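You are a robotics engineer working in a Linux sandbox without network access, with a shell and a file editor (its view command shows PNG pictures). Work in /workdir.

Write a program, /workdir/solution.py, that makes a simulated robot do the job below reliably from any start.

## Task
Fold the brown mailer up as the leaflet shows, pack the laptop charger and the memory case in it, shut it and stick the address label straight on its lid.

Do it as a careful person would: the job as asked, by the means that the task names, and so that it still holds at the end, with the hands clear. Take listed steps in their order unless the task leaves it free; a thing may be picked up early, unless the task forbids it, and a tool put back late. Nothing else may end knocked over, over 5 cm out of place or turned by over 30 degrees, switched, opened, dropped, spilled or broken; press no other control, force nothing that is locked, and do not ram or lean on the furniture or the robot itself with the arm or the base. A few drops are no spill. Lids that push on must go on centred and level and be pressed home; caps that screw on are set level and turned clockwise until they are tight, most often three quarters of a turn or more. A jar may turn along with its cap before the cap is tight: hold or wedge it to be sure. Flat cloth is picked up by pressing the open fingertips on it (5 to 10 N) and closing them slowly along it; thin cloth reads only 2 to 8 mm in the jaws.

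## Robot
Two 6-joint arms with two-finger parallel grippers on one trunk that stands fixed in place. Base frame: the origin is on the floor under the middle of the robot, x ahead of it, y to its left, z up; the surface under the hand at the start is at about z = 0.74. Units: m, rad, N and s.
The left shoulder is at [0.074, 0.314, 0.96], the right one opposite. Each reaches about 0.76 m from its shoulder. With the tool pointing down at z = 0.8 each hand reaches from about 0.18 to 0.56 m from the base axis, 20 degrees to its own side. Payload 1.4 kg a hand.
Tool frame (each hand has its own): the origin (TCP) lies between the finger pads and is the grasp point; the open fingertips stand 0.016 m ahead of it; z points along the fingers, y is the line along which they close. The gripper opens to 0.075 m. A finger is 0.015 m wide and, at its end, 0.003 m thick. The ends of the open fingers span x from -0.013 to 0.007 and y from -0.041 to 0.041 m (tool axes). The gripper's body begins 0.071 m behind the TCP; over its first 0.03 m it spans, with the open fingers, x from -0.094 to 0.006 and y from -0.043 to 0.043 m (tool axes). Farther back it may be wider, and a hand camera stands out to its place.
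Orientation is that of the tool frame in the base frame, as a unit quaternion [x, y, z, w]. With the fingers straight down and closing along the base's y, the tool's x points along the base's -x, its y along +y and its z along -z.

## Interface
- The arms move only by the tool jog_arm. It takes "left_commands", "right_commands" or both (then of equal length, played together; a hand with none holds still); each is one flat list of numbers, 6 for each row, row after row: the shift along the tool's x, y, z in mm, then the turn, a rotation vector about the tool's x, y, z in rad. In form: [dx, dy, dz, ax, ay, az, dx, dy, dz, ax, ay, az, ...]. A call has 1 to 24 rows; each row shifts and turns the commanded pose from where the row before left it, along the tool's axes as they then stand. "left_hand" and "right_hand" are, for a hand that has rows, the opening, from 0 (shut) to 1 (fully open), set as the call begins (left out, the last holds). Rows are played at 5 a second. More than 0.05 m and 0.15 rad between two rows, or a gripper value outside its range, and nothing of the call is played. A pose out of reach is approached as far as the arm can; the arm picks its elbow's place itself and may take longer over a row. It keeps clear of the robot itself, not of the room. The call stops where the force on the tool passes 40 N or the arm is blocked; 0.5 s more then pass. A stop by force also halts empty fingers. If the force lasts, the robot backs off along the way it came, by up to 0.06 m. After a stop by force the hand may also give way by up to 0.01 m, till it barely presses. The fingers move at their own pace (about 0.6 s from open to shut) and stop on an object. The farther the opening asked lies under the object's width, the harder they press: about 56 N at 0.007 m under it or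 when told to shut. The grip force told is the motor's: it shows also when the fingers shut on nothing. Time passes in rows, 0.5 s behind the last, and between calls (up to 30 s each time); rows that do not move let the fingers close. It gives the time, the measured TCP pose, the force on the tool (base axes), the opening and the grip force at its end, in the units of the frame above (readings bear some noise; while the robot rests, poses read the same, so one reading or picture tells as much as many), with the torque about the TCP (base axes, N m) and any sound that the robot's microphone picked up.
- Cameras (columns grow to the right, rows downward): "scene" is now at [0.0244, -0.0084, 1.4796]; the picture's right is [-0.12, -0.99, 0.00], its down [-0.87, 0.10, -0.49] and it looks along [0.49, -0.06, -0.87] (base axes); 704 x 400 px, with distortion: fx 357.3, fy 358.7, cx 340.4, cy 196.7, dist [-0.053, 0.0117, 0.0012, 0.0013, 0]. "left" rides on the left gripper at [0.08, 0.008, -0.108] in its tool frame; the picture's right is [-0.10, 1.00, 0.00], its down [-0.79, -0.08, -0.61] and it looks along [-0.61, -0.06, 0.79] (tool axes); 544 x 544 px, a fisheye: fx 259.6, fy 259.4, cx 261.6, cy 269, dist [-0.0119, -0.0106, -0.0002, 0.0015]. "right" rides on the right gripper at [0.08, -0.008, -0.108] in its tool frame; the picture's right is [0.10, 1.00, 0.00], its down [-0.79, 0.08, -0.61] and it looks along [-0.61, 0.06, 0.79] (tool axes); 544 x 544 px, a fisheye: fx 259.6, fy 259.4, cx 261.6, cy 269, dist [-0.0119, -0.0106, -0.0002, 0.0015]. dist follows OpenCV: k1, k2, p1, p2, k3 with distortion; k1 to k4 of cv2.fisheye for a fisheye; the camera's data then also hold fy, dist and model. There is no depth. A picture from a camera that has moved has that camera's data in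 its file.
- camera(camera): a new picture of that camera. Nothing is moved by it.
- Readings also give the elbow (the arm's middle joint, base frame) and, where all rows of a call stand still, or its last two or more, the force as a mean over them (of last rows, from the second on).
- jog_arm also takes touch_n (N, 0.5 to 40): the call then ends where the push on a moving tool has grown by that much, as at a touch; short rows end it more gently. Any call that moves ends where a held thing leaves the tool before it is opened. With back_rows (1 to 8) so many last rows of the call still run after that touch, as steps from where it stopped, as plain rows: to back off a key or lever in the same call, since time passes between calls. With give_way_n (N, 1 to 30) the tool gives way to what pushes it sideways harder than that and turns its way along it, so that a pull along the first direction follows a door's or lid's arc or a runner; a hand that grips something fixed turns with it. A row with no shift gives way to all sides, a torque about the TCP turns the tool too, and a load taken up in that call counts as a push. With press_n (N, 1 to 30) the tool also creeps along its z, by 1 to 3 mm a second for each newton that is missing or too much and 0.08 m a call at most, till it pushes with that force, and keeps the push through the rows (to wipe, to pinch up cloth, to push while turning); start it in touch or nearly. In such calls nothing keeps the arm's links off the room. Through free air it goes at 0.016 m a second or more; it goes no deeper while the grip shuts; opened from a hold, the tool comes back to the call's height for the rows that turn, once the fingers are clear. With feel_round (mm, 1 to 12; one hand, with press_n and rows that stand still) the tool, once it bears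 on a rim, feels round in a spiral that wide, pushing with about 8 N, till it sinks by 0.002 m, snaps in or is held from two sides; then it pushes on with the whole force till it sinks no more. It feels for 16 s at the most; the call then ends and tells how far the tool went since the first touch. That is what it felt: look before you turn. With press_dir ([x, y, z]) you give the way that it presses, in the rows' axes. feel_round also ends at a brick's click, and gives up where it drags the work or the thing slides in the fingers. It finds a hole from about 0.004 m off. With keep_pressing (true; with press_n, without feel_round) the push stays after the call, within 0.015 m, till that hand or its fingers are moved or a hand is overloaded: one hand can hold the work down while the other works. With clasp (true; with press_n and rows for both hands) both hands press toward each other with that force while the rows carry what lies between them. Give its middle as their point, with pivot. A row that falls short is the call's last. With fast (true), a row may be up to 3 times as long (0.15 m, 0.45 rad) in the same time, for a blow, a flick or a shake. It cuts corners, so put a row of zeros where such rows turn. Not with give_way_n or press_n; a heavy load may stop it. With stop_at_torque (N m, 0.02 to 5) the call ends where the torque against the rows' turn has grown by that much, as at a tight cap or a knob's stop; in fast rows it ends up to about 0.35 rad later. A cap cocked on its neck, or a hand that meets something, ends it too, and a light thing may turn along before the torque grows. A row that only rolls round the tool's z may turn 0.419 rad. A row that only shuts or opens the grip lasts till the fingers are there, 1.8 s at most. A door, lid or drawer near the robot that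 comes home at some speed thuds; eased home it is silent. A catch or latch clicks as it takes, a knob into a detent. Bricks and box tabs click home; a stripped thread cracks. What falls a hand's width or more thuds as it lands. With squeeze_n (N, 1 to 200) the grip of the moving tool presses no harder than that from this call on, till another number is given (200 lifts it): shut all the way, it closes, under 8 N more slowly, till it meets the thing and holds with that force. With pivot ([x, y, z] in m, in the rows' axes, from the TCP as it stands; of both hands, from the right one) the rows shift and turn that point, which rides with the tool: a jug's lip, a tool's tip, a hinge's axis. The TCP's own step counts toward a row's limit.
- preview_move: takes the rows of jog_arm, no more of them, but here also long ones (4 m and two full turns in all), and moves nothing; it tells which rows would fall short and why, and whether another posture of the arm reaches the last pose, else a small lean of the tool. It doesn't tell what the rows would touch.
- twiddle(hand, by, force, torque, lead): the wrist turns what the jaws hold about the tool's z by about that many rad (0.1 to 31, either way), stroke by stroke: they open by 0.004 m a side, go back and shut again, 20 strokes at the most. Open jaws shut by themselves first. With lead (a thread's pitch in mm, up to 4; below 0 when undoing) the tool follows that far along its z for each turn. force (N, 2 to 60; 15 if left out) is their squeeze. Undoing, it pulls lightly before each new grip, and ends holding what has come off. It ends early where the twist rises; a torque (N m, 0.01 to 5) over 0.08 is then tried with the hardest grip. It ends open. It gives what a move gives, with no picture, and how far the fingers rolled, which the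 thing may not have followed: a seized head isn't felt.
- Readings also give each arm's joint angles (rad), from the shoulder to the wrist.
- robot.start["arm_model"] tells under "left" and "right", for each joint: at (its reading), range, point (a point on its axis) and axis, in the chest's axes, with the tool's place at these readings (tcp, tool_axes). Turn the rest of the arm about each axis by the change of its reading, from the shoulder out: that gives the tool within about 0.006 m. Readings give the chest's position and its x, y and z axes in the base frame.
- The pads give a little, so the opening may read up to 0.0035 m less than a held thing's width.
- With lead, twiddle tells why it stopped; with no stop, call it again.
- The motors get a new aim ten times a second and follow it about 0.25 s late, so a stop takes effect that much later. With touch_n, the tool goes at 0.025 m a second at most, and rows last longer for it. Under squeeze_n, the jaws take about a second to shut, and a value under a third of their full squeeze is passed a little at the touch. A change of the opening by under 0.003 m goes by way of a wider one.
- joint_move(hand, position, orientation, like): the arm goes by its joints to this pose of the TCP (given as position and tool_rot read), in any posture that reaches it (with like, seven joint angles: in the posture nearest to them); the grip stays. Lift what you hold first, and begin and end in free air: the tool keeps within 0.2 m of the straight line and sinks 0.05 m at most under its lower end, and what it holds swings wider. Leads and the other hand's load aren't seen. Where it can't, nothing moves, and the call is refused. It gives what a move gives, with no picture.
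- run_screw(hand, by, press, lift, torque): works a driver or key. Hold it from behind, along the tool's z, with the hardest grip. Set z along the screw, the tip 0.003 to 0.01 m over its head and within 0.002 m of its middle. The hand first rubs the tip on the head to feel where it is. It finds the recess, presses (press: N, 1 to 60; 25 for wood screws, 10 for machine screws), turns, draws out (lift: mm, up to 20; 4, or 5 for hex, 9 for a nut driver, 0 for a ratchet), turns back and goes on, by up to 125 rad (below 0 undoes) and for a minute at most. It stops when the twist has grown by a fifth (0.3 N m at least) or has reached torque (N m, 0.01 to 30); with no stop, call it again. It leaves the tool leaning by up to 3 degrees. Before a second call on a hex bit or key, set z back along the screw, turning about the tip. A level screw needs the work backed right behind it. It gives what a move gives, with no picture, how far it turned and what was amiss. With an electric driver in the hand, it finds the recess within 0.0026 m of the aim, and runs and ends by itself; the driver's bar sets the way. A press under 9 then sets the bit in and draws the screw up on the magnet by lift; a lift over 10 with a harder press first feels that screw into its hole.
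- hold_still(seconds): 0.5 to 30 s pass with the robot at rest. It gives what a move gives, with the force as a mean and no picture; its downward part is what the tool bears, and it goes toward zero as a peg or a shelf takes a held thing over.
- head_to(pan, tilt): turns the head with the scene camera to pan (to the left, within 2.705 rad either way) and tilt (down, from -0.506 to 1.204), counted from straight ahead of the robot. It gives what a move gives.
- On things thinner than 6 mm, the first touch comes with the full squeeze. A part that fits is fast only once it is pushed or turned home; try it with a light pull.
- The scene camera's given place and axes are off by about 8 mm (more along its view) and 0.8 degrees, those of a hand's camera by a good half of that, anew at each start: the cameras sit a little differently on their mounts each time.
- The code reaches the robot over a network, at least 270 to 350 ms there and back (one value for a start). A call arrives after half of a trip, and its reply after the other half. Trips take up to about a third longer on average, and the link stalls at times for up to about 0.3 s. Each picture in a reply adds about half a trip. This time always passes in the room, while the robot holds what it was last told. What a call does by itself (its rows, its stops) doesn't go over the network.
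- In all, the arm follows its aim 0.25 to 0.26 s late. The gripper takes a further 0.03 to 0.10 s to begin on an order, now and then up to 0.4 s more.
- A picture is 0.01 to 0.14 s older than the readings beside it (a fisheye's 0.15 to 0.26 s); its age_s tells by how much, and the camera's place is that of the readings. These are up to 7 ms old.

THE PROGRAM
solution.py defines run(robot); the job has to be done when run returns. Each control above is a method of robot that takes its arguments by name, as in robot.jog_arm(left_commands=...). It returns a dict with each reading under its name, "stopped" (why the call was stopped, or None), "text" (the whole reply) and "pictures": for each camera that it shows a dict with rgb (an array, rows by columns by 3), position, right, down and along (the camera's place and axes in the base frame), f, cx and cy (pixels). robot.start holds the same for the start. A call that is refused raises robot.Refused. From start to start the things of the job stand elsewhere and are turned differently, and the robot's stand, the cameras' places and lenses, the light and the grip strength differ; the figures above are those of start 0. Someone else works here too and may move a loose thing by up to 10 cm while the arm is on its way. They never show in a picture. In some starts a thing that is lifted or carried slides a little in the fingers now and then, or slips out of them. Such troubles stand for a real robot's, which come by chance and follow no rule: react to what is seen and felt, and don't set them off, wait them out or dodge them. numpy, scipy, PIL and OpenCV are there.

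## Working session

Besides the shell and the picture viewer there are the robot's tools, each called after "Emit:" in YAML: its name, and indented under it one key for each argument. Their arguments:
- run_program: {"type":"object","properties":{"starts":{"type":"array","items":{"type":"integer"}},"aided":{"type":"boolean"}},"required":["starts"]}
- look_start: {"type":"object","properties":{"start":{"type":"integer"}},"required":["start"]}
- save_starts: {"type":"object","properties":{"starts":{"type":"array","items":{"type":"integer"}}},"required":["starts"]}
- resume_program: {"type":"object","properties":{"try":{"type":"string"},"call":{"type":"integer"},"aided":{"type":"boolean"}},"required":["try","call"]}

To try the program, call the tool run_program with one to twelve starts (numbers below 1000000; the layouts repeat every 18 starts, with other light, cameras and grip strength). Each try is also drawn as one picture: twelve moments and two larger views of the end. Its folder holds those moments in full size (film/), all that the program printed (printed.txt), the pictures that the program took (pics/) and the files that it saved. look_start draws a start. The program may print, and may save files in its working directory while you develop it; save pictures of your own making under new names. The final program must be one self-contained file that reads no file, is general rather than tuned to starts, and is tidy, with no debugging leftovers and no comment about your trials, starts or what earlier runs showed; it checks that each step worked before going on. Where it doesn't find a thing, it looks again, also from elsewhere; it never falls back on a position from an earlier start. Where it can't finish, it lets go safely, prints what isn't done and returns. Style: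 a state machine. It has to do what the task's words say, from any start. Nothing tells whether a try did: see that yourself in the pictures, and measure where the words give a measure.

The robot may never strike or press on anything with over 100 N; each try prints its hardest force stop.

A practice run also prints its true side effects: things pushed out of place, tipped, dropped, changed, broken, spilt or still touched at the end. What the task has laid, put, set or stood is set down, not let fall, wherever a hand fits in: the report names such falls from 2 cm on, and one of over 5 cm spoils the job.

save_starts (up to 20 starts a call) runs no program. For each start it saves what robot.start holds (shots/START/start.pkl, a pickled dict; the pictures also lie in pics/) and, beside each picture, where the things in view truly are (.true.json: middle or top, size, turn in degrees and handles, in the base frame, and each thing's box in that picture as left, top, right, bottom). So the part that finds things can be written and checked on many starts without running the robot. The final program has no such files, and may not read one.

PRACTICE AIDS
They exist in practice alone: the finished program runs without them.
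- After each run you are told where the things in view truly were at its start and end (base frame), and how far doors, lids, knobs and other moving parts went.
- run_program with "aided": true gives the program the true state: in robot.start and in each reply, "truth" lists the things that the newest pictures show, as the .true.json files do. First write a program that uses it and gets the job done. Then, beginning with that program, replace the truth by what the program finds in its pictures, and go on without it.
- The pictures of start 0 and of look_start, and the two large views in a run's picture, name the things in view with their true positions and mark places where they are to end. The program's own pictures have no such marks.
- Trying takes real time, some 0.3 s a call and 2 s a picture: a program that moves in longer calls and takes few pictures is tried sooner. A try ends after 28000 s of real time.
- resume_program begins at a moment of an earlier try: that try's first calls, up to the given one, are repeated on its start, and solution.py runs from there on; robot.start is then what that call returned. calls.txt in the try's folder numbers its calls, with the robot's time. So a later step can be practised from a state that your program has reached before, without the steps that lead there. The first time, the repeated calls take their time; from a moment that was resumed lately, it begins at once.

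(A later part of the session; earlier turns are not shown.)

```bash
cd /workdir; wc -l dev/*.py; cat build.sh; cat dev/job.py
```

```text
    2 dev/all.py
  127 dev/arm.py
  176 dev/base.py
  129 dev/blank.py
   89 dev/dbg.py
   56 dev/exp1.py
   33 dev/exp2.py
   32 dev/exp3.py
   17 dev/exp4.py
   11 dev/exp5.py
    9 dev/exp6.py
   12 dev/exp7.py
    7 dev/exp8.py
  234 dev/fold.py
  257 dev/job.py
   93 dev/label.py
  154 dev/lid.py
  155 dev/pack.py
   81 dev/place.py
  128 dev/rig.py
   34 dev/truth.py
   25 dev/x.py
 1861 total
cd /workdir/dev; cat base.py blank.py arm.py rig.py place.py fold.py pack.py lid.py label.py job.py dbg.py "$@" > ../solution.py; python3 -m py_compile ../solution.py


# ---------------------------------------------------------------- the job, state by state
LEFT, RIGHT = HANDS


def off_by(pose, goal):
    """How far (mm) and by what turn (degrees) a pose on the table is off the goal."""
    d = inv(goal) @ pose
    return 1000 * np.abs(d[:2, 3]).max(), abs(yaw_of(d))


def bring(rig, goal, shift=12, turn=4):
    """Slides the mailer to the goal, unless it is there within so many mm and degrees."""
    for _ in range(4):
        if (np.array(off_by(rig.box, goal)) < (shift, turn)).all():
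            return
        if rig.folds["F"] > 70:
            ready(rig, [LEFT])
            hold_wall(rig, LEFT, goal, 0)
            release_wall(rig, LEFT)
        else:
            drag(rig, goal, 35 if rig.folds["B"] < 20 else -5)
        look(rig)
    if max(off_by(rig.box, goal)) > 25:
        raise Trouble("the mailer does not slide into place")


def survey(rig):
    """Finds everything, and picks a place to work: on the table, in reach of both hands and clear of the feeder."""
    look_round(rig)
    x, y = 0.357, np.clip(rig.things["label"][1, 3] + 0.335, 0.02, 0.06)
    rig.place = frame([x, y, TABLE], rz(-90))
    say('place', rig.place[:2, 3] * 1000, 'edge', rig.table_edge * 1000)
    return learn_hands


def learn_hands(rig):
    bring(rig, frame([rig.place[0, 3], np.clip(rig.box[1, 3], -0.09, rig.place[1, 3]), TABLE], rz(-90)), 20, 6)
    calibrate_hands(rig)
    settle_camera(rig)
    return lay_ready


def stage(rig, k, box=None):
    return (rig.place if box is None else box) @ frame([*np.array(STAGES[k]) / 1000, 0])


def staged(rig, name, k):
    shift, turn = off_by(rig.things[name], stage(rig, k))
    return shift < 14 and min(turn, 180 - turn) < 14


def lay_ready(rig):
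    """Lays both items beside the work place, out of the hands' way."""
    find_items(rig)
    plans = []
    for order in ((CHARGER, CASE), (CASE, CHARGER)):
        for k, name in enumerate(order):
            other = order[1 - k]
            room = gap(stage(rig, k), (110, 70, 0), rig.things[other], SIZE[other])
            way = sum(np.linalg.norm((rig.things[n] - stage(rig, j))[:2, 3]) for j, n in enumerate(order))
            if not staged(rig, name, k):
                plans.append((way + 0.05 * max(0, 5 - room), name, k))
            elif staged(rig, other, 1 - k):
                return nick_strips
    _, name, k = min(plans)
    move_item(rig, name, stage(rig, k))
    return lay_ready


def nick_strips(rig):
    look(rig)
    bring(rig, rig.place)
    for hand in HANDS:
        if rig.folds[hand[0] + "i"] < 9:
            nick(rig, hand, (230, 0), -90, 0, 65)
            return nick_strips
    return nick_wing


def nick_wing(rig):
    if rig.folds["lw"] > 11:
        return nick_front
    bring(rig, rig.place)
    nick(rig, LEFT, (142, 196), -90, 0, 57, 34)
    look(rig)
    return nick_wing


def nick_front(rig):
    if rig.folds["F"] > 10:
        return back_wall
    bring(rig, rig.place)
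    nick(rig, LEFT, (55, -124.5), 0, -90, 65, 14, 24)
    look(rig)
    return nick_front


def back_wall(rig):
    if rig.folds["B"] > 66:
        return front_wall
    bring(rig, rig.place, 14, 5)
    ready(rig)
    raise_back(rig, LEFT)
    look(rig)
    return back_wall


def front_wall(rig):
    if rig.folds["F"] > 75:
        return ears
    bring(rig, rig.place, 20, 8)
    before = rig.folds["F"]
    ready(rig)
    raise_front(rig, LEFT, before)
    look(rig)
    if rig.folds["F"] < min(25, before + 5):
        nick(rig, LEFT, (55, -124.5), 0, -90, 65, 14, 24)
        look(rig)
    return front_wall


def open_side(rig):
    """The hand whose side wall is to be folded next."""
    return next((h for h in HANDS if rig.folds[h[0] + "o"] < 82 or rig.folds[h[0] + "t"] < 65), None)


def ears(rig):
    hand = open_side(rig)
    if hand is None:
        return pack
    if min(rig.folds[hand[0] + "fe"], rig.folds[hand[0] + "be"]) > 65:
        return side_wall
    bring(rig, rig.place, 20, 7)
    ready(rig)
    hold_middle(rig, OTHER[hand])
    turn_ears(rig, hand)
    if hand == LEFT:
        straighten_walls(rig, hand)
    let_go(rig, OTHER[hand], 130)
    look(rig)
    return ears


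def side_wall(rig):
    hand = open_side(rig)
    bring(rig, rig.place, 20, 7)
    ready(rig)
    hold_middle(rig, OTHER[hand])
    roll_side(rig, hand, rig.folds[hand[0] + "i"] > 45)
    let_go(rig, OTHER[hand], 130)
    look(rig)
    return ears


def in_box(rig, name):
    corners = apply(inv(rig.box) @ rig.things[name], np.array([(x, y, 0) for x in (-1, 1) for y in (-1, 1)]) * SIZE[name] / 2000)
    return (np.abs(corners[:, :2]) < [0.093, 0.062]).all()


def pack(rig):
    find_items(rig)
    for name in (CHARGER, CASE):
        if in_box(rig, name):
            continue
        turn = off_by(rig.things[name], rig.box)[1]
        if min(turn, 180 - turn) < 40 and -0.34 < apply(inv(rig.box), rig.things[name][:3, 3])[0] < -0.17:
            pack_item(rig, name)
        else:
            other = CASE if name == CHARGER else CHARGER
            move_item(rig, name, max((stage(rig, k) for k in (0, 1)), key=lambda s: gap(s, SIZE[name], rig.things[other], SIZE[other])))
        return pack
    return left_wing


def fold_wing(rig, hand):
    ready(rig)
    hold_wall(rig, OTHER[hand], frame([0.355, rig.place[1, 3], TABLE], rz(-90)))
    if rig.folds[hand[0] + "w"] < 40:
        bend_wing(rig, hand, rig.folds[hand[0] + "w"])
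    look(rig, [hand])
    ready(rig, [hand])
    flatten_wing(rig, hand)
    release_wall(rig, OTHER[hand])
    look(rig)


def left_wing(rig):
    if rig.folds["lw"] > 86:
        return right_wing
    fold_wing(rig, LEFT)
    return left_wing


def right_wing(rig):
    if rig.folds["rw"] > 86:
        return flap
    fold_wing(rig, RIGHT)
    return right_wing


def flap(rig):
    if rig.folds["T"] > 40:
        return shut
    ready(rig)
    hold_wall(rig, LEFT, frame([0.355, rig.place[1, 3], TABLE], rz(-90)))
    bend_flap(rig, RIGHT)
    release_wall(rig, LEFT)
    look(rig)
    return flap


def shut(rig):
    if rig.rise < 6:
        return label
    ready(rig)
    hold_rim(rig, LEFT)
    if rig.rise > 75:
        bend_lid(rig, RIGHT)
        look(rig, [RIGHT])
        ready(rig, [RIGHT])
    tuck_flap(rig, RIGHT)
    let_go(rig, LEFT, 60)
    look(rig)
    return shut


def label(rig):
    arm = rig.arms[RIGHT]
    ready(rig)
    find_label(rig)
    pinch = rig.things["label"]
    camera = next((c for c in (0, 180) if reach(arm, [by_end(pinch, y, z, c, 42) for y, z in ((-69, 0), (-44, 0), (-5, 95))], 0.05) is not None), 0)
    say('camera', camera)
    push_box(rig, frame([0.415, rig.place[1, 3], TABLE], rz(-75 if camera == 0 else -60)))
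    look(rig)
    ready(rig)
    take_label(rig, pinch, camera)
    lay_label(rig, camera)
    free_label(rig, camera)
    look(rig)
    find_label(rig); lab(rig)
    ready(rig)
    rub_label(rig, rig.things["label"])
    look(rig); lab(rig)
    return None


def work(rig, state):
    visits = {}
    while state:
        visits[state] = visits.get(state, 0) + 1
        if visits[state] > (12 if state in (lay_ready, pack, ears) else 6 if state is side_wall else 6 if state is nick_strips else 4):
            raise Trouble(f"{state.__name__} does not succeed")
        mark(rig, state.__name__ + str(visits[state]))
        state = state(rig)
```

```bash
cd /workdir; cat dev/fold.py; cat tmp/sum.sh tmp/seg.sh
```

```text
# ---------------------------------------------------------------- folding
# Places are in mm in the box frame, written for the right hand (Rig.at mirrors them for the left).
OTHER = {"left": "right", "right": "left"}
TOP = 1000 * CARD


def cs(deg):
    return np.cos(np.radians(deg)), np.sin(np.radians(deg))


def stand_by(rig, hand):
    return rig.at(hand, (230, -40, 170), facing(-30, 10))


def bear_down(rig, hand, force):
    """Presses down with that force from where the hand touches."""
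    arm = rig.arms[hand]
    rig.move({hand: [arm.pushing(arm.true_pose(), np.array([0, 0, -force]))]}, speed=0.15)


def hold(rig, hand, spot, axes, force=22, over=100):
    """Pins the mailer to the table with the shut fingers."""
    x, y = spot
    rig.move({hand: [rig.at(hand, (x, y, over), axes)]}, grip={hand: 0})
    rig.move({hand: [rig.at(hand, (x, y, z), axes) for z in (22, 12, 5, -2)]}, speed=0.15)
    bear_down(rig, hand, force)
    show(rig, 'hold', hand)


def let_go(rig, hand, lift=100):
    """Takes the load off without shifting what the hand rests on, and lifts the hand."""
    here = rig.arms[hand].true_pose()
    rig.move({hand: [here, frame([0, 0, lift / 1000]) @ here]}, speed=0.15)


def nick(rig, hand, edge, camera, outward, length, lean=0, force=26):
    """Starts a crease: one fingertip pins the blank, the other pad takes the panel's edge, and the hand rolls.

    outward: the bearing from the crease to the edge, length: how far from the edge the blank is pinned.
    """
    arm, way = rig.arms[hand], np.append(cs(outward), 0)
    finger, wide = np.sign(facing(camera)[:, 1] @ way), length + 9

    def pose(span, roll, force=force, z=0):
        axes = rz(outward) @ ry(-roll) @ facing(camera - outward, 0, lean)
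        return rig.at(hand, np.append(edge, TOP + z) - length * way, axes, -finger * span / 2, (0, 0, -force))

    rig.move({hand: [pose(wide, -2, 0, z) for z in (90, 18, 9, 5, 2, 0, -2)]}, grip={hand: wide / 1000})
    rig.move({hand: [pose(wide, -0.5)]}, speed=0.12)
    show(rig, f'down {rig.tip(hand, finger * wide / 2)}', hand)
    rig.move({hand: [pose(length, -1)]}, grip={hand: 0}, rest=4, squeeze_n=15)
    show(rig, f"felt {arm.squeeze} {rig.tip(hand, finger * 500 * arm.width)}", hand, pic=True)
    if 1000 * arm.width > length - 12:
        rig.play({hand: [arm.solve(pose(length - 2, roll), arm.aimed)[0] for roll in (10, 26, 41)]}, {}, dict(fast=True))
        show(rig, f"roll {arm.squeeze}", hand, pic=True)
        rig.move({hand: [pose(length, roll) for roll in (30, 18)]}, grip={hand: wide / 1000}, squeeze_n=200)
    here = arm.true_pose()
    rig.move({hand: [here] + [frame([0, 0, z]) @ here for z in (0.004, 0.012, 0.1)]}, grip={hand: 0.075}, squeeze_n=200)
    show(rig, 'nicked', hand)


def on_wall(side, x, angle, r, off):
    """The place r along the front (-1) or back (1) wall when it is raised by the angle, and off its outer face."""
    c, s = cs(angle)
    return np.array([x, side * (61.5 + r * c + off * s), 1.4 + r * s - off * c])


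def wall_push(side, angle):
    c, s = cs(angle)
    return np.interp(angle, (10, 110, 144), (0, 5, 10)) * np.array([0, -side * s, c])


def raise_back(rig, hand):
    holder = OTHER[hand]

    def pose(tip, lean, yaw, roll, push=None):
        return rig.at(hand, tip, rz(yaw) @ facing(-90, lean) @ rz(roll), push=push)

    def behind(x, angle, r, *turns):
        return pose(on_wall(1, x, angle, r, 6), *turns, push=wall_push(1, angle) * min(1, 55 / r) ** 2)

    rig.move({hand: [rig.at(hand, (190, 100, 110), facing(-60, 30)), pose((185, 180, 50), 58, -28, 0)]}, grip={hand: 0})
    hold(rig, holder, (40, -36), facing(0, 0, 28), 26)
    rig.move({hand: [pose((165, 192, 5), 58, -28, 0)]}, speed=0.1)
    show(rig, 'beside', hand, pic=True)
    rig.move({hand: [pose((116, 198, 5), 58, -28, 0), behind(96, 7, 136, 60, -26, 4), behind(80, 10, 136, 60, -26, 6),
                     behind(72, 15, 134, 60, -24, 10)]}, speed=0.06)
    show(rig, 'under', hand, pic=True)
    rig.move({hand: [behind(72, 28, 128, 64, -18, 22), behind(74, 50, 120, 70, -4, 35), behind(76, 70, 112, 70, 8, 25)]}, speed=0.1)
    show(rig, 'lift', hand, pic=True)
    rig.move({hand: [behind(74, 78, 90, 68, 12, 20), behind(70, 85, 58, 65, 12, 12)]}, speed=0.1)
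    show(rig, 'slide', hand, pic=True)
    rig.move({hand: [behind(70, 100, 52, 60, 8, 0), behind(70, 118, 52, 55, 0, -8), behind(70, 144, 52, 52, -5, -15)]}, speed=0.1)
    show(rig, 'over', hand, holder, pic=True)
    rig.wait(20)
    show(rig, 'dwelt', hand)
    rig.move({hand: [pose(on_wall(1, 72, a, 54, 8), *turns) for a, *turns in ((115, 55, 0, -8), (90, 62, 10, 10), (62, 66, 10, 22))]}, speed=0.15)
    show(rig, 'eased', hand)
    rig.move({hand: [pose((185, 115, 70), 58, -5, 5), rig.at(hand, (230, 40, 130), facing(-60, 25)), stand_by(rig, hand)]}, speed=0.15)
    let_go(rig, holder, 120)
    rig.move({holder: [stand_by(rig, holder)]})
    show(rig, 'back done', hand, pic=True)


def raise_front(rig, hand, start):
    """The pad of the outer finger takes the wall's edge up by friction, then bends the wall far over."""
    holder = OTHER[hand]
    axes = facing(0, 30, 4)

    def ahead(z, y=-134):
        return rig.at(hand, (76, y, z), axes, 37.5)

    def pad(angle, push=None, width=75):
        tip = on_wall(-1, 76, angle, 63, 1.4) - [0, 0, 12] if angle <= 90 else on_wall(-1, 76, angle, 53, 1.4)
        return rig.at(hand, np.maximum(tip, [0, -200, 4]), axes, width / 2, push)

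    def lifting(angle):
        return pad(angle, (0, np.interp(angle, (15, 50, 90), (7.5, 6, 3)), np.interp(angle, (15, 50, 90), (2, 2, 0))))

    low = max(4, 63 * cs(start)[1] - 12)
    rig.move({hand: [ahead(100, -110), ahead(70)]}, grip={hand: 0.075})
    hold(rig, holder, (8, 15), facing(-90, 18, 20), 24, 120)
    rig.move({hand: [ahead(low + 16), ahead(low)]}, speed=0.1)
    rig.move({hand: [pad(start), pad(start, (0, 7.5, 0))]}, speed=0.05, rest=1)
    show(rig, f'before {rig.tip(hand, 37.5)}', hand, pic=True)
    rig.move({hand: [lifting(a) for a in np.linspace(start, 90, 7)]}, speed=0.05)
    show(rig, f'upright {rig.tip(hand, 37.5)}', hand, pic=True)
    rig.move({hand: [pad(100, wall_push(-1, 100), 54)]}, grip={hand: 0.054}, speed=0.08)
    rig.move({hand: [pad(a, wall_push(-1, a), 54) for a in (110, 120, 132, 144)]}, speed=0.08)
    show(rig, 'over', hand, holder, pic=True)
    rig.wait(25)
    show(rig, 'dwelt', hand, pic=True)
    rig.move({hand: [pad(a, width=54) for a in (120, 100, 85, 70)] + [rig.at(hand, (85, -95, 100), axes, 27), stand_by(rig, hand)]}, speed=0.15)
    let_go(rig, holder, 130)
    show(rig, 'front done', hand, pic=True)


def hold_middle(rig, hand):
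    hold(rig, hand, (15, 5), facing(-90, 18, 18), 22, 120)


def turn_ears(rig, hand):
    def behind(side, angle, axes, force=0.0, off=5, r=45):
        (c, s), (cw, sw) = cs(angle), cs(84)
        inward = np.array([0, -side * sw, cw])
        along, across = c * np.array([1, 0, 0]) + s * inward, c * inward - s * np.array([1, 0, 0])
        return rig.at(hand, on_wall(side, 95, 84, 20, 0) + r * along - off * across, axes, push=force * across)

    back = [(0, -90, 38, 0), (30, -90, 45, 10), (60, -90, 50, 22), (90, -95, 45, 30), (120, -105, 32, 33), (138, -115, 24, 33), (155, -115, 22, 33)]
    rig.move({hand: [rig.at(hand, (190, 70, 120), facing(-80, 30)), rig.at(hand, (162, 92, 70), facing(-90, 38)),
                     behind(1, 0, facing(-90, 38), off=22)]}, grip={hand: 0})
    show(rig, 'behind', hand, pic=True)
    rig.move({hand: [behind(1, a, facing(*turns), a / 70) for a, *turns in back]}, speed=0.1, rest=5)
    show(rig, 'back ear', hand, pic=True)
    rig.move({hand: [behind(1, a, facing(-110, 28, 30)) for a in (135, 115, 90, 65)] + [rig.at(hand, (140, 0, 85), facing(-120, 20, 15))]}, speed=0.15)
    front = [(0, -150, 10, 8), (30, -145, 12, 10), (60, -130, 15, 10), (90, -115, 18, 6), (120, -100, 16, 2), (138, -90, 12, 0), (150, -90, 12, 0)]
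    rig.move({hand: [rig.at(hand, (150, -90, 85), facing(-150, 10, 5)), behind(-1, 0, facing(-150, 10, 5), off=24)]})
    show(rig, 'ahead', hand, pic=True)
    rig.move({hand: [behind(-1, a, facing(*turns), a / 70) for a, *turns in front]}, speed=0.1, rest=5)
    show(rig, 'front ear', hand, pic=True)
    rig.move({hand: [behind(-1, a, facing(-90, 15, 8), r=42) for a in (135, 115, 90, 65)] + [rig.at(hand, (150, -20, 100), facing(-90, 12, 8))]}, speed=0.15)
    show(rig, 'ears done', hand)


def straighten_walls(rig, hand):
    """Turning the ears leaves both walls leaning out; a push sets them up again."""
    def behind(tip, lean, yaw, roll, push=None):
        return rig.at(hand, tip, rz(yaw) @ facing(-90, lean) @ rz(roll), push=push)

    def ahead(tip, push=None):
        return rig.at(hand, tip, facing(-150, 10, 5), push=push)

    clear = ahead(on_wall(-1, 76, 55, 56, 16))
    rig.move({hand: [ahead((110, -90, 100)), ahead((80, -114, 80)), clear]}, grip={hand: 0})
    rig.move({hand: [ahead(on_wall(-1, 76, 92, 45, 6), (0, 2, 0))]}, speed=0.08, rest=3)
    show(rig, 'front up', hand, pic=True)
    rig.move({hand: [ahead((76, -90, 48)), ahead((90, -90, 100))]})
    way = [rig.at(hand, (190, 100, 110), facing(-60, 30)), behind((160, 130, 60), 58, -5, 5), behind(on_wall(1, 75, 60, 50, 12), 62, 8, 15)]
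    rig.move({hand: [rig.at(hand, (190, 0, 120), facing(-90, 20))] + way})
    rig.move({hand: [behind(on_wall(1, 75, 92, 50, 6), 62, 8, 10, (0, -2, 0))]}, speed=0.08, rest=3)
    show(rig, 'back up', hand, pic=True)
    rig.move({hand: way[::-1]})
    show(rig, 'straight', hand)


# The inner fingertip's x and z, the opening, the hand's lean outward and backward, and its push.
ROLL = [(92, 110, 60, 45, 24, (-1, 0)), (76, 104, 60, 48, 24, (-0.7, -0.5)), (63, 94, 60, 45, 24, (-0.7, -1)),
        (53, 80, 60, 36, 25, (-1, -1.5)), (50, 66, 57, 26, 27, (-1, -2)), (51, 50, 52, 20, 30, (-1, -3)),
        (55, 37, 47, 14, 34, (-1, -3)), (63, 28, 38, 8, 38, (-1, -3)), (73, 24, 28, 4, 41, (-1, -2)),
        (82, 23, 19, 0, 44, (-1, -1))]


def roll_side(rig, hand, curled):
    def inner(x, z, lean, width=0, push=(0, 0), back=22):
        return rig.at(hand, (x, 24, z), facing(-90, lean, back), width / 2, (push[0], 0, push[1]))

    if curled:
        rig.move({hand: [inner(150, 140, 40, 60), inner(135, 92, 45, 60)]}, grip={hand: 0.06})
    else:
        rig.move({hand: [inner(225, 100, 15), inner(245, 35, 30), inner(240, 4, 35)]}, grip={hand: 0})
        rig.move({hand: [inner(218, 4, 35, push=(-1.5, 0))]}, speed=0.08)
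        show(rig, 'under', hand)
        arc = [(98 + r * c, r * s, (-s, c)) for (c, s), r in zip(map(cs, (15, 30, 45, 60, 75)), (116, 114, 113, 113, 112))]
        rig.move({hand: [inner(x, z, 35, push=push) for x, z, push in arc[:3]]}, speed=0.1)
        show(rig, 'arc', hand)
        for (x, z, push), width, lean in zip(arc[3:], (30, 60), (38, 42)):
            rig.move({hand: [inner(x, z, lean, width, push)]}, grip={hand: width / 1000})
    for x, z, width, lean, back, push in ROLL[2 * curled:]:
        rig.move({hand: [inner(x, z, lean, width, push, back)]}, grip={hand: width / 1000}, speed=0.1)
        if 30 < z < 70: show(rig, f'roll {rig.tip(hand, width / 2)}', hand)
    rig.move({hand: [inner(90, 22, 0, 10, back=45)]}, grip={hand: 0.009}, speed=0.06, rest=2)
    show(rig, f'shut {rig.tip(hand, 0, PALM)}', hand)
    clicked = press_home(rig, hand)
    rig.move({hand: [rig.arms[hand].true_pose()]})
    rig.move({hand: [inner(95, 22, 0, back=46)]}, grip={hand: 0.034}, rest=1)
    rig.move({hand: [inner(95, 85, 0, back=28), rig.at(hand, (110, -10, 120), facing(-90, 10, 15))]})
    show(rig, 'side done', hand)
    return clicked


def press_home(rig, hand):
    """With the rolled wall between the fingers, the edge of the palm pushes its top down until the tabs click."""
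    arm, force = rig.arms[hand], 10
    x, y, _ = rig.tip(hand, point=PALM)
    for _ in range(10):
        pose = rig.at(hand, (x, y, 72), facing(-90, 0, 45), push=(-0.1 * force, 0, -force), point=PALM)
        stopped = rig.move({hand: [pose]}, speed=0.05, rest=6)
        show(rig, f'press {force:.0f} {rig.tip(hand, 0, PALM)} {arm.width*1000:.1f} {arm.squeeze}', hand)
        if rig.heard("click"):
            return True
        force += -2 if stopped else np.clip(0.6 * (37 - np.linalg.norm(arm.force)), 1, 6)
    return False
n=${1:-$(ls runs | tail -1 | cut -c1-3)}
for d in runs/${n}_*; do echo "== ${d#runs/}: $(grep MARK $d/out.txt | awk '{printf "%s@%s ", $2, $3}' | sed -E 's/[a-z_]+[0-9]+@([0-9]+) ([a-z_]+[0-9]+@\1 )/\2/g; s/[a-z_]+[0-9]+@([0-9]+) ([a-z_]+[0-9]+@\1 )/\2/g; s/^.*(nick_strips1)/\1/')"; grep -E "Trouble:|Error|Refused" $d/out.txt | tail -1 | cut -c1-200; done
# seg.sh run start from to [keep-regex for folds]
sed -n "/MARK $3/,/MARK $4/p" runs/$1_start$2/out.txt | python3 -c "
import sys,re
keep=sys.argv[1]
for l in sys.stdin:
    l=re.sub(r' (?!(?:'+keep+r')=)(L|B|F|T|[lr][a-z]{1,2})=-?\d+','',l.rstrip()); print(l[:165])" "${5:-x}"
```

```bash
cd /workdir; cat dev/pack.py dev/lid.py dev/label.py
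```

```text
# ---------------------------------------------------------------- packing
CHARGER, CASE = "laptop charger", "memory case"
SIZE = {CHARGER: (105, 44, 22), CASE: (82, 42, 16)}
BERTH = {CHARGER: (-22, 24, 8), CASE: (30, -23, -8)}    # place in the box, and the hand's lean off the nearer wall
STAGES = ((-292, -72), (-256, 100))                     # beside the blank, where no folding hand comes down
HULL = np.array([(x, y, z) for y in (-43, 43) for x, z in ((6, -71), (-97, -71), (-75, -150))]
                + [(104, y, z) for y in (-20, 20) for z in (-104, -142)]) / 1000


def lifted(pose, mm):
    return frame([0, 0, mm / 1000]) @ pose


def yaw_of(pose):
    return np.degrees(np.arctan2(pose[1, 0], pose[0, 0]))


def reach(arm, poses, margin=0.08):
    """The arm's angles at the last pose, if it goes through all of them at ease and clear of the robot's platform."""
    q, start = arm.aimed, arm.goal
    for pose in poses:
        hull = apply(pose, HULL)
        if ((hull[:, 0] < 0.19) & (hull[:, 2] < 0.91)).any():
            return None
        for s in (0.25, 0.5, 0.75, 1):
            q, miss = arm.solve(blend(start, pose, s), q)
            if miss > 0.01:
                return None
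        if miss > 0.001 or q[2] < 0.8 or np.abs(q[:, None] - arm.chain.range).min() < margin:
            return None
        start = pose
    return q


def reachable(rig, hand, poses, margin=0.08):
    q = reach(rig.arms[hand], poses, margin)
    return q is not None and rig.allows(hand, q)


def grasp_on(turn, pitch=0, roll=0):
    """The tool's pose in an item's frame, with the jaws across the item."""
    height = 0.004 + 0.018 * np.sin(np.radians(abs(roll)))
    return frame([0, 0, height], rz(turn) @ ry(pitch) @ rx(roll) @ DOWN) @ frame(-TIP)


def choose_carry(rig, item, spot):
    """The most upright grasp that the arm reaches, and the goal nearest in heading to the spot's that goes with it."""
    leans = [(pitch, roll) for pitch in range(-30, 31, 10) for roll in range(-12, 13, 6)]
    for pitch, roll in sorted(leans, key=lambda lean: abs(lean[0]) / 12 + abs(lean[1]) / 4):
        grasps = [(turn, grasp_on(turn, pitch, roll)) for turn in (0, 180)]
        grasps = [(turn, g) for turn, g in grasps if reachable(rig, "left", [lifted(item @ g, 70), item @ g])]
        for heading in (0, 180, 30, -30, 150, 60, -60, 120, 90, -90):
            for turn, grasp in grasps:
                goal = spot @ frame(R=rz(turn + heading))
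                if reachable(rig, "left", [lifted(item @ grasp, 34), goal @ grasp]):
                    return grasp, goal
    return None, None


def draw_closer(rig, name):
    """Slides an item that the jaws cannot get round towards the middle of the table, with the shut fingertips on its top."""
    arm, top = rig.arms["left"], lifted(rig.things[name], SIZE[name][2])[:3, 3]
    way = unit([0.4 - top[0], 0.3 - top[1], 0])

    def pose(axes, along, z):
        return frame(top + (along * way + [0, 0, z]) / 1000, axes) @ frame(-TIP)

    for axes in (ry(30 * np.sign(way[0])) @ rz(turn) @ DOWN for turn in (0, -90, -45, 45)):
        if reachable(rig, "left", [pose(axes, 50, 80), pose(axes, 5, 0)]):
            rig.move({"left": [pose(axes, 50, 80), pose(axes, 10, 25)]}, grip={"left": 0})
            rig.move({"left": [pose(axes, 5, z) for z in (14, 7, 2, -3)]}, speed=0.06)
            rig.move({"left": [arm.pushing(pose(axes, along, 0), pull * way + [0, 0, -8]) for along, pull in ((5, 0), (10, 3), (70, 3))]}, speed=0.06, rest=2)
            show(rig, 'drawn', "left")
            return let_go(rig, "left", 80)
    raise Trouble(f"the {name} lies out of reach")


def gap(a, size_a, b, size_b):
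    """How far apart (mm) two rectangles on the table are; below zero if they overlap."""
    def along(one, size_one, other, size_other):
        corners = apply(inv(one) @ other, np.array([(x, y, 0) for x in (-1, 1) for y in (-1, 1)]) * size_other / 2000)
        return np.max(np.maximum(corners.min(0), -corners.max(0))[:2] * 1000 - np.array(size_one[:2]) / 2)

    return max(along(a, size_a, b, size_b), along(b, size_b, a, size_a))


def holds(rig, name):
    return abs(1000 * rig.arms["left"].width - SIZE[name][1]) < 7


def hover(rig, take):
    rig.move({"left": [lifted(take, 70)]}, grip={"left": 0.075}, rest=1)


def pick_up(rig, name, take, height):
    """Grips the item and lifts it. Tells whether it is in the fingers."""
    rig.move({"left": [lifted(take, z) for z in (35, 22, 14, 8, 3, 0)]}, speed=0.1, rest=1)
    if (rig.arms["left"].true_pose() - take)[2, 3] > 0.005:
        show(rig, 'BLOCKED', "left")
        return False
    rig.move({"left": [take]}, grip={"left": 0}, rest=3)
    show(rig, 'gripped', "left")
    if holds(rig, name):
        rig.move({"left": [lifted(take, z) for z in (4, 12, height)]}, speed=0.12, carrying=True)
    return holds(rig, name)


def set_down(rig, name, way, put):
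    """Carries the item through the poses of the way and lowers it. Tells whether it stayed in the fingers."""
    if holds(rig, name):
        if rig.move({"left": way}, speed=0.15, carrying=True): show(rig, 'STOPPED', "left")
    if holds(rig, name):
        rig.move({"left": [lifted(put, z) for z in (18, 10, 4, 0, -2)]}, speed=0.08, carrying=True)
        show(rig, 'down', "left")
    return holds(rig, name)


def release(rig, name):
    here = rig.arms["left"].true_pose()
    if holds(rig, name):
        rig.move({"left": [here]}, grip={"left": (SIZE[name][1] + 5) / 1000}, rest=2)
    rig.move({"left": [here @ frame([0, 0, -z]) for z in (0.008, 0.025, 0.09)]}, speed=0.12)


def move_item(rig, name, spot):
    """Carries the item low over the table to the spot, or as near to its heading as the grasp allows."""
    grasp, goal = choose_carry(rig, rig.things[name], spot)
    if grasp is None:
        return draw_closer(rig, name)
    take, put = rig.things[name] @ grasp, goal @ grasp
    hover(rig, take)
    if not still_there(rig, name):
        return
    if pick_up(rig, name, rig.things[name] @ grasp, 34):
        set_down(rig, name, [lifted(put, 34)], put)
    release(rig, name)


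def pack_item(rig, name):
    """Carries the item from beside the box to its berth."""
    x, y, lean = BERTH[name]
    turn = 180 * (abs(yaw_of(inv(rig.box) @ rig.things[name])) > 90)
    grasp = frame(R=rz(turn)) @ frame([0, 0, 0.007], rx(lean) @ DOWN) @ frame(-TIP)
    hover(rig, rig.things[name] @ grasp)
    if not still_there(rig, name):
        return
    put = rig.box @ frame([x / 1000, y / 1000, CARD], rz(turn)) @ grasp
    if pick_up(rig, name, rig.things[name] @ grasp, 88):
        if PICS: shot(rig, 'left', 'carried ' + name)
        above = put @ frame([0, 0, -0.088])
        beside = frame(rig.box[:3, :3] @ [-0.23, -0.01, 0]) @ above
        set_down(rig, name, [beside, frame(rig.box[:3, :3] @ [0, -0.01, 0]) @ above, above], put)
    release(rig, name)


# ---------------------------------------------------------------- the lid
def on_lid(rise, s, x, depth=0.0):
    """The place s along the lid when it stands at that angle over the box, and so far off its inner face."""
    c, n = cs(rise)
    return np.array([x, 68 - s * c - depth * n, 64 + s * n - depth * c])


def on_wing(rise, angle, s, r, off=0.0):
    c, n = cs(angle)
    return on_lid(rise, s, 87.3 + r * c + off * n, r * n - off * c)


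def on_flap(rise, angle, x, r, off=0.0):
    c, n = cs(angle)
    return on_lid(rise, 119.7 + r * c + off * n, x, r * n - off * c)


def by_wall(rig, hand, z):
    return rig.at(hand, on_wall(-1, 58, 85, z, 0), rx(5) @ facing(0, 30))


def hold_wall(rig, hand, goal=None, force=12):
    """Pinches the front wall, slides the box to the goal and presses it to the table."""
    rig.move({hand: [by_wall(rig, hand, z) for z in (115, 75, 44)]}, grip={hand: 0.036}, speed=0.15)
    rig.move({hand: [by_wall(rig, hand, 44)]}, grip={hand: 0}, rest=2)
    if goal is not None:
        rig.box = goal
        rig.move({hand: [by_wall(rig, hand, 44)]}, speed=0.05)
    bear_down(rig, hand, force)
    show(rig, 'wall held', hand)


def release_wall(rig, hand):
    rig.move({hand: [rig.arms[hand].true_pose()]})
    rig.move({hand: [rig.arms[hand].true_pose()]}, grip={hand: 0.03}, rest=1)
    rig.move({hand: [by_wall(rig, hand, 80), by_wall(rig, hand, 115), stand_by(rig, hand)]})


def bend_wing(rig, hand, start=0):
    def pose(angle, r=24, s=72):
        return rig.at(hand, on_wing(96, angle, s, r), rx(-6) @ rz(-angle) @ facing(0, 45))

    rig.move({hand: [pose(start, 105, 140), pose(start, 60, 108), pose(start)]}, grip={hand: 0.075})
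    rig.move({hand: [pose(start)]}, grip={hand: 0}, rest=3)
    show(rig, 'wing held', hand, pic=True)
    rig.move({hand: [pose(a) for a in np.linspace(start, 108, 10)]}, speed=0.1)
    show(rig, 'wing bent', hand, pic=True)
    rig.move({hand: [pose(a) for a in (95, 80, 65, 52)]}, speed=0.1)
    rig.move({hand: [pose(52)]}, grip={hand: 0.04}, rest=1)
    rig.move({hand: [pose(52, 60, 108), pose(45, 95, 130)]})
    show(rig, 'wing done', hand)


def bend_flap(rig, hand):
    def pose(rise, angle, r=28):
        return rig.at(hand, on_flap(rise, angle, 50 + 0.8 * (r - 28), r), rx(90 - rise + angle) @ facing(0, 48))

    rig.move({hand: [rig.at(hand, (170, 0, 260), facing(0, 40)), pose(96, 0, 85), pose(96, 0)]}, grip={hand: 0.075})
    rig.move({hand: [pose(96, 0)]}, grip={hand: 0}, rest=3)
    show(rig, 'flap held', hand, pic=True)
    rig.move({hand: [pose(96 + a / 8, a) for a in np.linspace(0, 112, 10)]}, speed=0.1)
    show(rig, 'flap bent', hand, pic=True)
    rig.move({hand: [pose(105, a) for a in (100, 85, 70, 56)]}, speed=0.1)
    rig.move({hand: [pose(105, 56)]}, grip={hand: 0.04}, rest=1)
    rig.move({hand: [pose(105, 56, 85), stand_by(rig, hand)]})
    show(rig, 'flap done', hand)


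def flatten_wing(rig, hand):
    """With one finger behind the lid, the other sweeps the wing in; pinched flat, it springs back to stand square."""
    def pose(tip, width, force=0.0):
        return rig.at(hand, tip, rx(-6) @ facing(0, 65), width / 2, (-force, 0, 0))

    rise = rig.rise

    def step(angle, width, force=0.0, r=38):
        rig.move({hand: [pose(on_wing(rise, angle, 72, r, 3), width, force)]}, grip={hand: width / 1000}, speed=0.08)

    rig.move({hand: [pose(on_lid(rise, 100, 190, 26), 56), pose(on_lid(rise, 72, 150, 22), 56)]}, grip={hand: 0.056})
    show(rig, 'beside', hand, pic=True)
    step(55, 56, 0, 28)
    step(85, 56, 3, 32)
    show(rig, 'square', hand)
    for angle, width, force in ((110, 56, 4.5), (128, 46, 4.5), (145, 30, 3.5), (160, 17, 2)):
        step(angle, width, force)
    rig.move({hand: [pose(on_lid(rise, 72, 52, 0), 0)]}, grip={hand: 0}, rest=4)
    show(rig, 'flat', hand, pic=True)
    for angle, width in ((150, 28), (120, 48)):
        step(angle, width)
    rig.move({hand: [pose(on_lid(rise, 72, 110, 36), 56), pose(on_lid(rise, 100, 190, 36), 56), stand_by(rig, hand)]}, grip={hand: 0.056}, speed=0.15)
    show(rig, 'flattened', hand, pic=True)


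def hold_rim(rig, hand):
    """Both fingertips press on the top of a side wall, with the whole hand clear of the lid's way."""
    def pose(z, push=None):
        return rig.at(hand, (98, -8, z), facing(0, 56), push=push, point=CORNER)

    rig.move({hand: [pose(100)]}, grip={hand: 0.07})
    rig.move({hand: [pose(z) for z in (78, 72, 68, 65, 63)]}, speed=0.1)
    show(rig, 'rim', hand, pic=True)
    bear_down(rig, hand, 18)
    show(rig, 'rim held', hand, pic=True)


def bend_lid(rig, hand):
    """Creases the lid's hinge, so that the lid leans over the box by itself."""
    def pose(rise, s=104, force=0.0):
        return rig.at(hand, on_lid(rise, s, -10, -6), facing(0, 38, 0), push=force * (on_lid(rise, 0, 0, 1) - on_lid(rise, 0, 0)))

    rig.move({hand: [rig.at(hand, (150, 20, 260), facing(0, 38)), pose(100, 190), pose(114, 150), pose(116)]}, grip={hand: 0})
    show(rig, 'behind', hand, pic=True)
    rig.move({hand: [pose(a, force=(100 - a) / 40) for a in (100, 85, 70)]}, speed=0.08)
    show(rig, 'lid 70', hand, OTHER[hand])
    rig.move({hand: [pose(a, force=(100 - a) / 40) for a in (55, 40, 28)]}, speed=0.08)
    show(rig, 'lid bent', hand, OTHER[hand], pic=True)
    rig.move({hand: [pose(a) for a in (45, 60, 75, 88)] + [pose(85, 170)]}, speed=0.15)
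    show(rig, 'lid done', hand, pic=True)


def tuck_flap(rig, hand):
    """One fingertip bends the flap in behind the front wall while the other bears the lid down."""
    def fingers(rise, angle):
        """The tips' places on the flap and on the lid, whose hinge has come forward with the back wall."""
        return on_flap(rise, angle, -15, 42, 1.5) - [0, 7, 0], on_lid(rise, 70, -15, -1.5) - [0, 7, 0]

    def on_flap_alone(rise, angle, force=0.0, lift=0):
        return rig.at(hand, fingers(rise, angle)[0] + [0, 0, lift], facing(0, 30), 35, (0, 0, -force), CORNER)

    def astride(rise, angle):
        front, rear = fingers(rise, angle)
        width, lean = np.linalg.norm(rear - front), np.degrees(np.arctan2(*(rear - front)[[2, 1]]))
        rig.follow(hand, rig.at(hand, front, rx(lean) @ facing(0, 30), width / 2, point=CORNER), grip={hand: width / 1000}, speed=0.06)
        show(rig, f'{rise} {angle} {front} {rig.tip(hand, width / 2, CORNER)}', hand)

    def on_top(rise, lean, force):
        return rig.at(hand, fingers(rise, 0)[1], rx(lean) @ facing(0, 30), -37.5, (0, 0, -force), CORNER)

    rig.move({hand: [on_flap_alone(rig.rise, 50, lift=40)]}, grip={hand: 0.07})
    show(rig, 'above', hand, pic=True)
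    rig.move({hand: [on_flap_alone(*step) for step in ((rig.rise, 50), (58, 55, 0.5), (48, 64, 1.0))]}, speed=0.08)
    show(rig, 'lowered', hand)
    for step in ((45, 80), (43, 94), (42, 107), (41, 109), (39, 109), (31, 107), (24, 106)):
        astride(*step)
    rig.move({hand: [on_top(19, 12, 2.5)]}, grip={hand: 0.066}, speed=0.06)
    show(rig, 'eased', hand, pic=True)
    rig.move({hand: [on_top(15, 3, 3), on_top(8, 0, 4)]}, grip={hand: 0.075}, speed=0.06)
    show(rig, 'down', hand, pic=True)
    rig.move({hand: [on_top(0, 0, 8)]}, speed=0.06, rest=5)
    show(rig, 'shut', hand, pic=True)
    let_go(rig, hand, 60)
    show(rig, 'off', hand, pic=True)


# ---------------------------------------------------------------- the label
LABEL = (76, 114)
PINCH = 13      # so much of the label's end is between the fingers


def push_box(rig, goal):
    """Two fingertips on the front wall slide the shut box to the goal."""
    start = rig.box

    def poses(box, y, z):
        rig.box = box
        return {h: rig.at(h, (78, y, z), facing(0, 30)) for h in HANDS}

    def go(steps, **options):
        rig.move({h: [step[h] for step in steps] for h in HANDS}, **options)

    go([poses(start, -88, 110), poses(start, -88, 30)], grip=dict.fromkeys(HANDS, 0))
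    go([poses(blend(start, goal, s), -71, 30) for s in np.linspace(0, 1, 4)], speed=0.06)
    go([poses(goal, -88, 30), poses(goal, -88, 110), {h: stand_by(rig, h) for h in HANDS}])


def by_end(base, y, z, camera, pitch):
    """The pose with the fingertips at that place on a frame's y axis, pointing along it and down by the pitch."""
    return base @ frame([0, y / 1000, z / 1000], facing(camera, 0, 90 - pitch)) @ frame(-TIP)


def take_label(rig, label, camera, pitch=42):
    hand, grasp = "right", PINCH - LABEL[1] / 2
    rig.move({hand: [by_end(label, grasp - 25, 60, camera, pitch)]}, grip={hand: 0.03})
    rig.move({hand: [by_end(label, grasp - 25, 1, camera, pitch)]}, speed=0.1)
    rig.move({hand: [by_end(label, grasp, 1, camera, pitch)]}, speed=0.05)
    show(rig, 'at label', hand, pic=True)
    rig.move({hand: [by_end(label, grasp, 1, camera, pitch)]}, grip={hand: 0}, rest=3)
    show(rig, 'pinched', hand, pic=True)
    rig.move({hand: [by_end(label, grasp + 39, 95, camera, pitch)]}, speed=0.04, carrying=True)
    show(rig, 'peeled', hand, pic=True); lab(rig)


LID_TOP = 64
SPOT = 18       # the leaflet has the label this far right of the lid's middle


def lay_label(rig, camera, pitch=30, free=108):
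    """Sets the far end down at the hinge and swings the held end down onto the lid."""
    hand, lane = "right", rig.box @ frame([SPOT / 1000, 0, 0])

    def pose(slope, lift=0):
        c, n = cs(slope)
        return by_end(lane, 57 - free * c, LID_TOP + free * n + lift, camera, pitch)

    rig.move({hand: [pose(pitch + 12, 30), pose(pitch + 12, 8)]}, carrying=True)
    show(rig, 'above', hand, pic=True); lab(rig)
    rig.move({hand: [pose(pitch + 12, -3)]}, speed=0.03, carrying=True)
    show(rig, 'touch', hand, pic=True); lab(rig)
    rig.move({hand: [pose(a, -2) for a in np.linspace(pitch + 12, 4.5, 6)]}, speed=0.05, carrying=True)
    show(rig, 'laid', hand, pic=True); lab(rig)


def free_label(rig, camera, pitch=30):
    """One hand pins the label down while the other opens and peels its finger off the glue."""
    lane = rig.box @ frame([SPOT / 1000, 0, 0])

    def pin(y, z, force=0):
        return rig.at("left", (-SPOT, y, LID_TOP + z), facing(0, 35), push=(0, 0, -force), point=CORNER)

    rig.move({"left": [pin(30, 40)]}, grip={"left": 0})
    rig.move({"left": [pin(30, 8), pin(30, 0), pin(30, 0, 5)]}, speed=0.06)
    rig.move({"left": [pin(30, 6), pin(-10, 8), pin(-10, 0), pin(-10, 0, 6)]}, speed=0.06)
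    show(rig, 'pinned', "left", pic=True); lab(rig)
    rig.move({"right": [by_end(lane, -49, LID_TOP + 10, camera, pitch)]}, grip={"right": 0.008}, rest=2)
    show(rig, 'opened', "right", pic=True); lab(rig)
    rig.move({"right": [by_end(lane, -60, LID_TOP + 12, camera, pitch), by_end(lane, -80, LID_TOP + 16, camera, pitch)]}, speed=0.03)
    show(rig, 'drawn', "right", pic=True); lab(rig)
    rig.move({"right": [by_end(lane, -80, LID_TOP + 60, camera, pitch), stand_by(rig, "right")]})
    let_go(rig, "left", 40)
    rig.move({"left": [stand_by(rig, "left")]})


def rub_label(rig, label):
    """Lane by lane, the fingertips press on the label's middle and spread to its edges."""
    hand, spot = "right", inv(rig.box) @ label

    def pose(y, z, force=0):
        tip = 1000 * apply(spot, [0, y / 1000, 0])
        return rig.at(hand, (tip[0], tip[1], LID_TOP + z), rz(yaw_of(spot)) @ facing(-90, 0, 22), push=(0, 0, -force), point=CORNER)

    rig.move({hand: [pose(0, 60)]}, grip={hand: 0})
    for y in (0, 13, 26, 39, 51, -13, -26, -39, -51):
        rig.move({hand: [pose(y, 10), pose(y, 10), pose(y, 10), pose(y, 3), pose(y, -1), pose(y, -1, 6)]}, grip={hand: 0.004}, speed=0.1)
        rig.move({hand: [pose(y, -1, 6)] * 5 + [pose(y, 0), pose(y, 10)]}, grip={hand: 0.068}, speed=0.1)
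    rig.move({hand: [pose(0, 60), stand_by(rig, hand)]})
```

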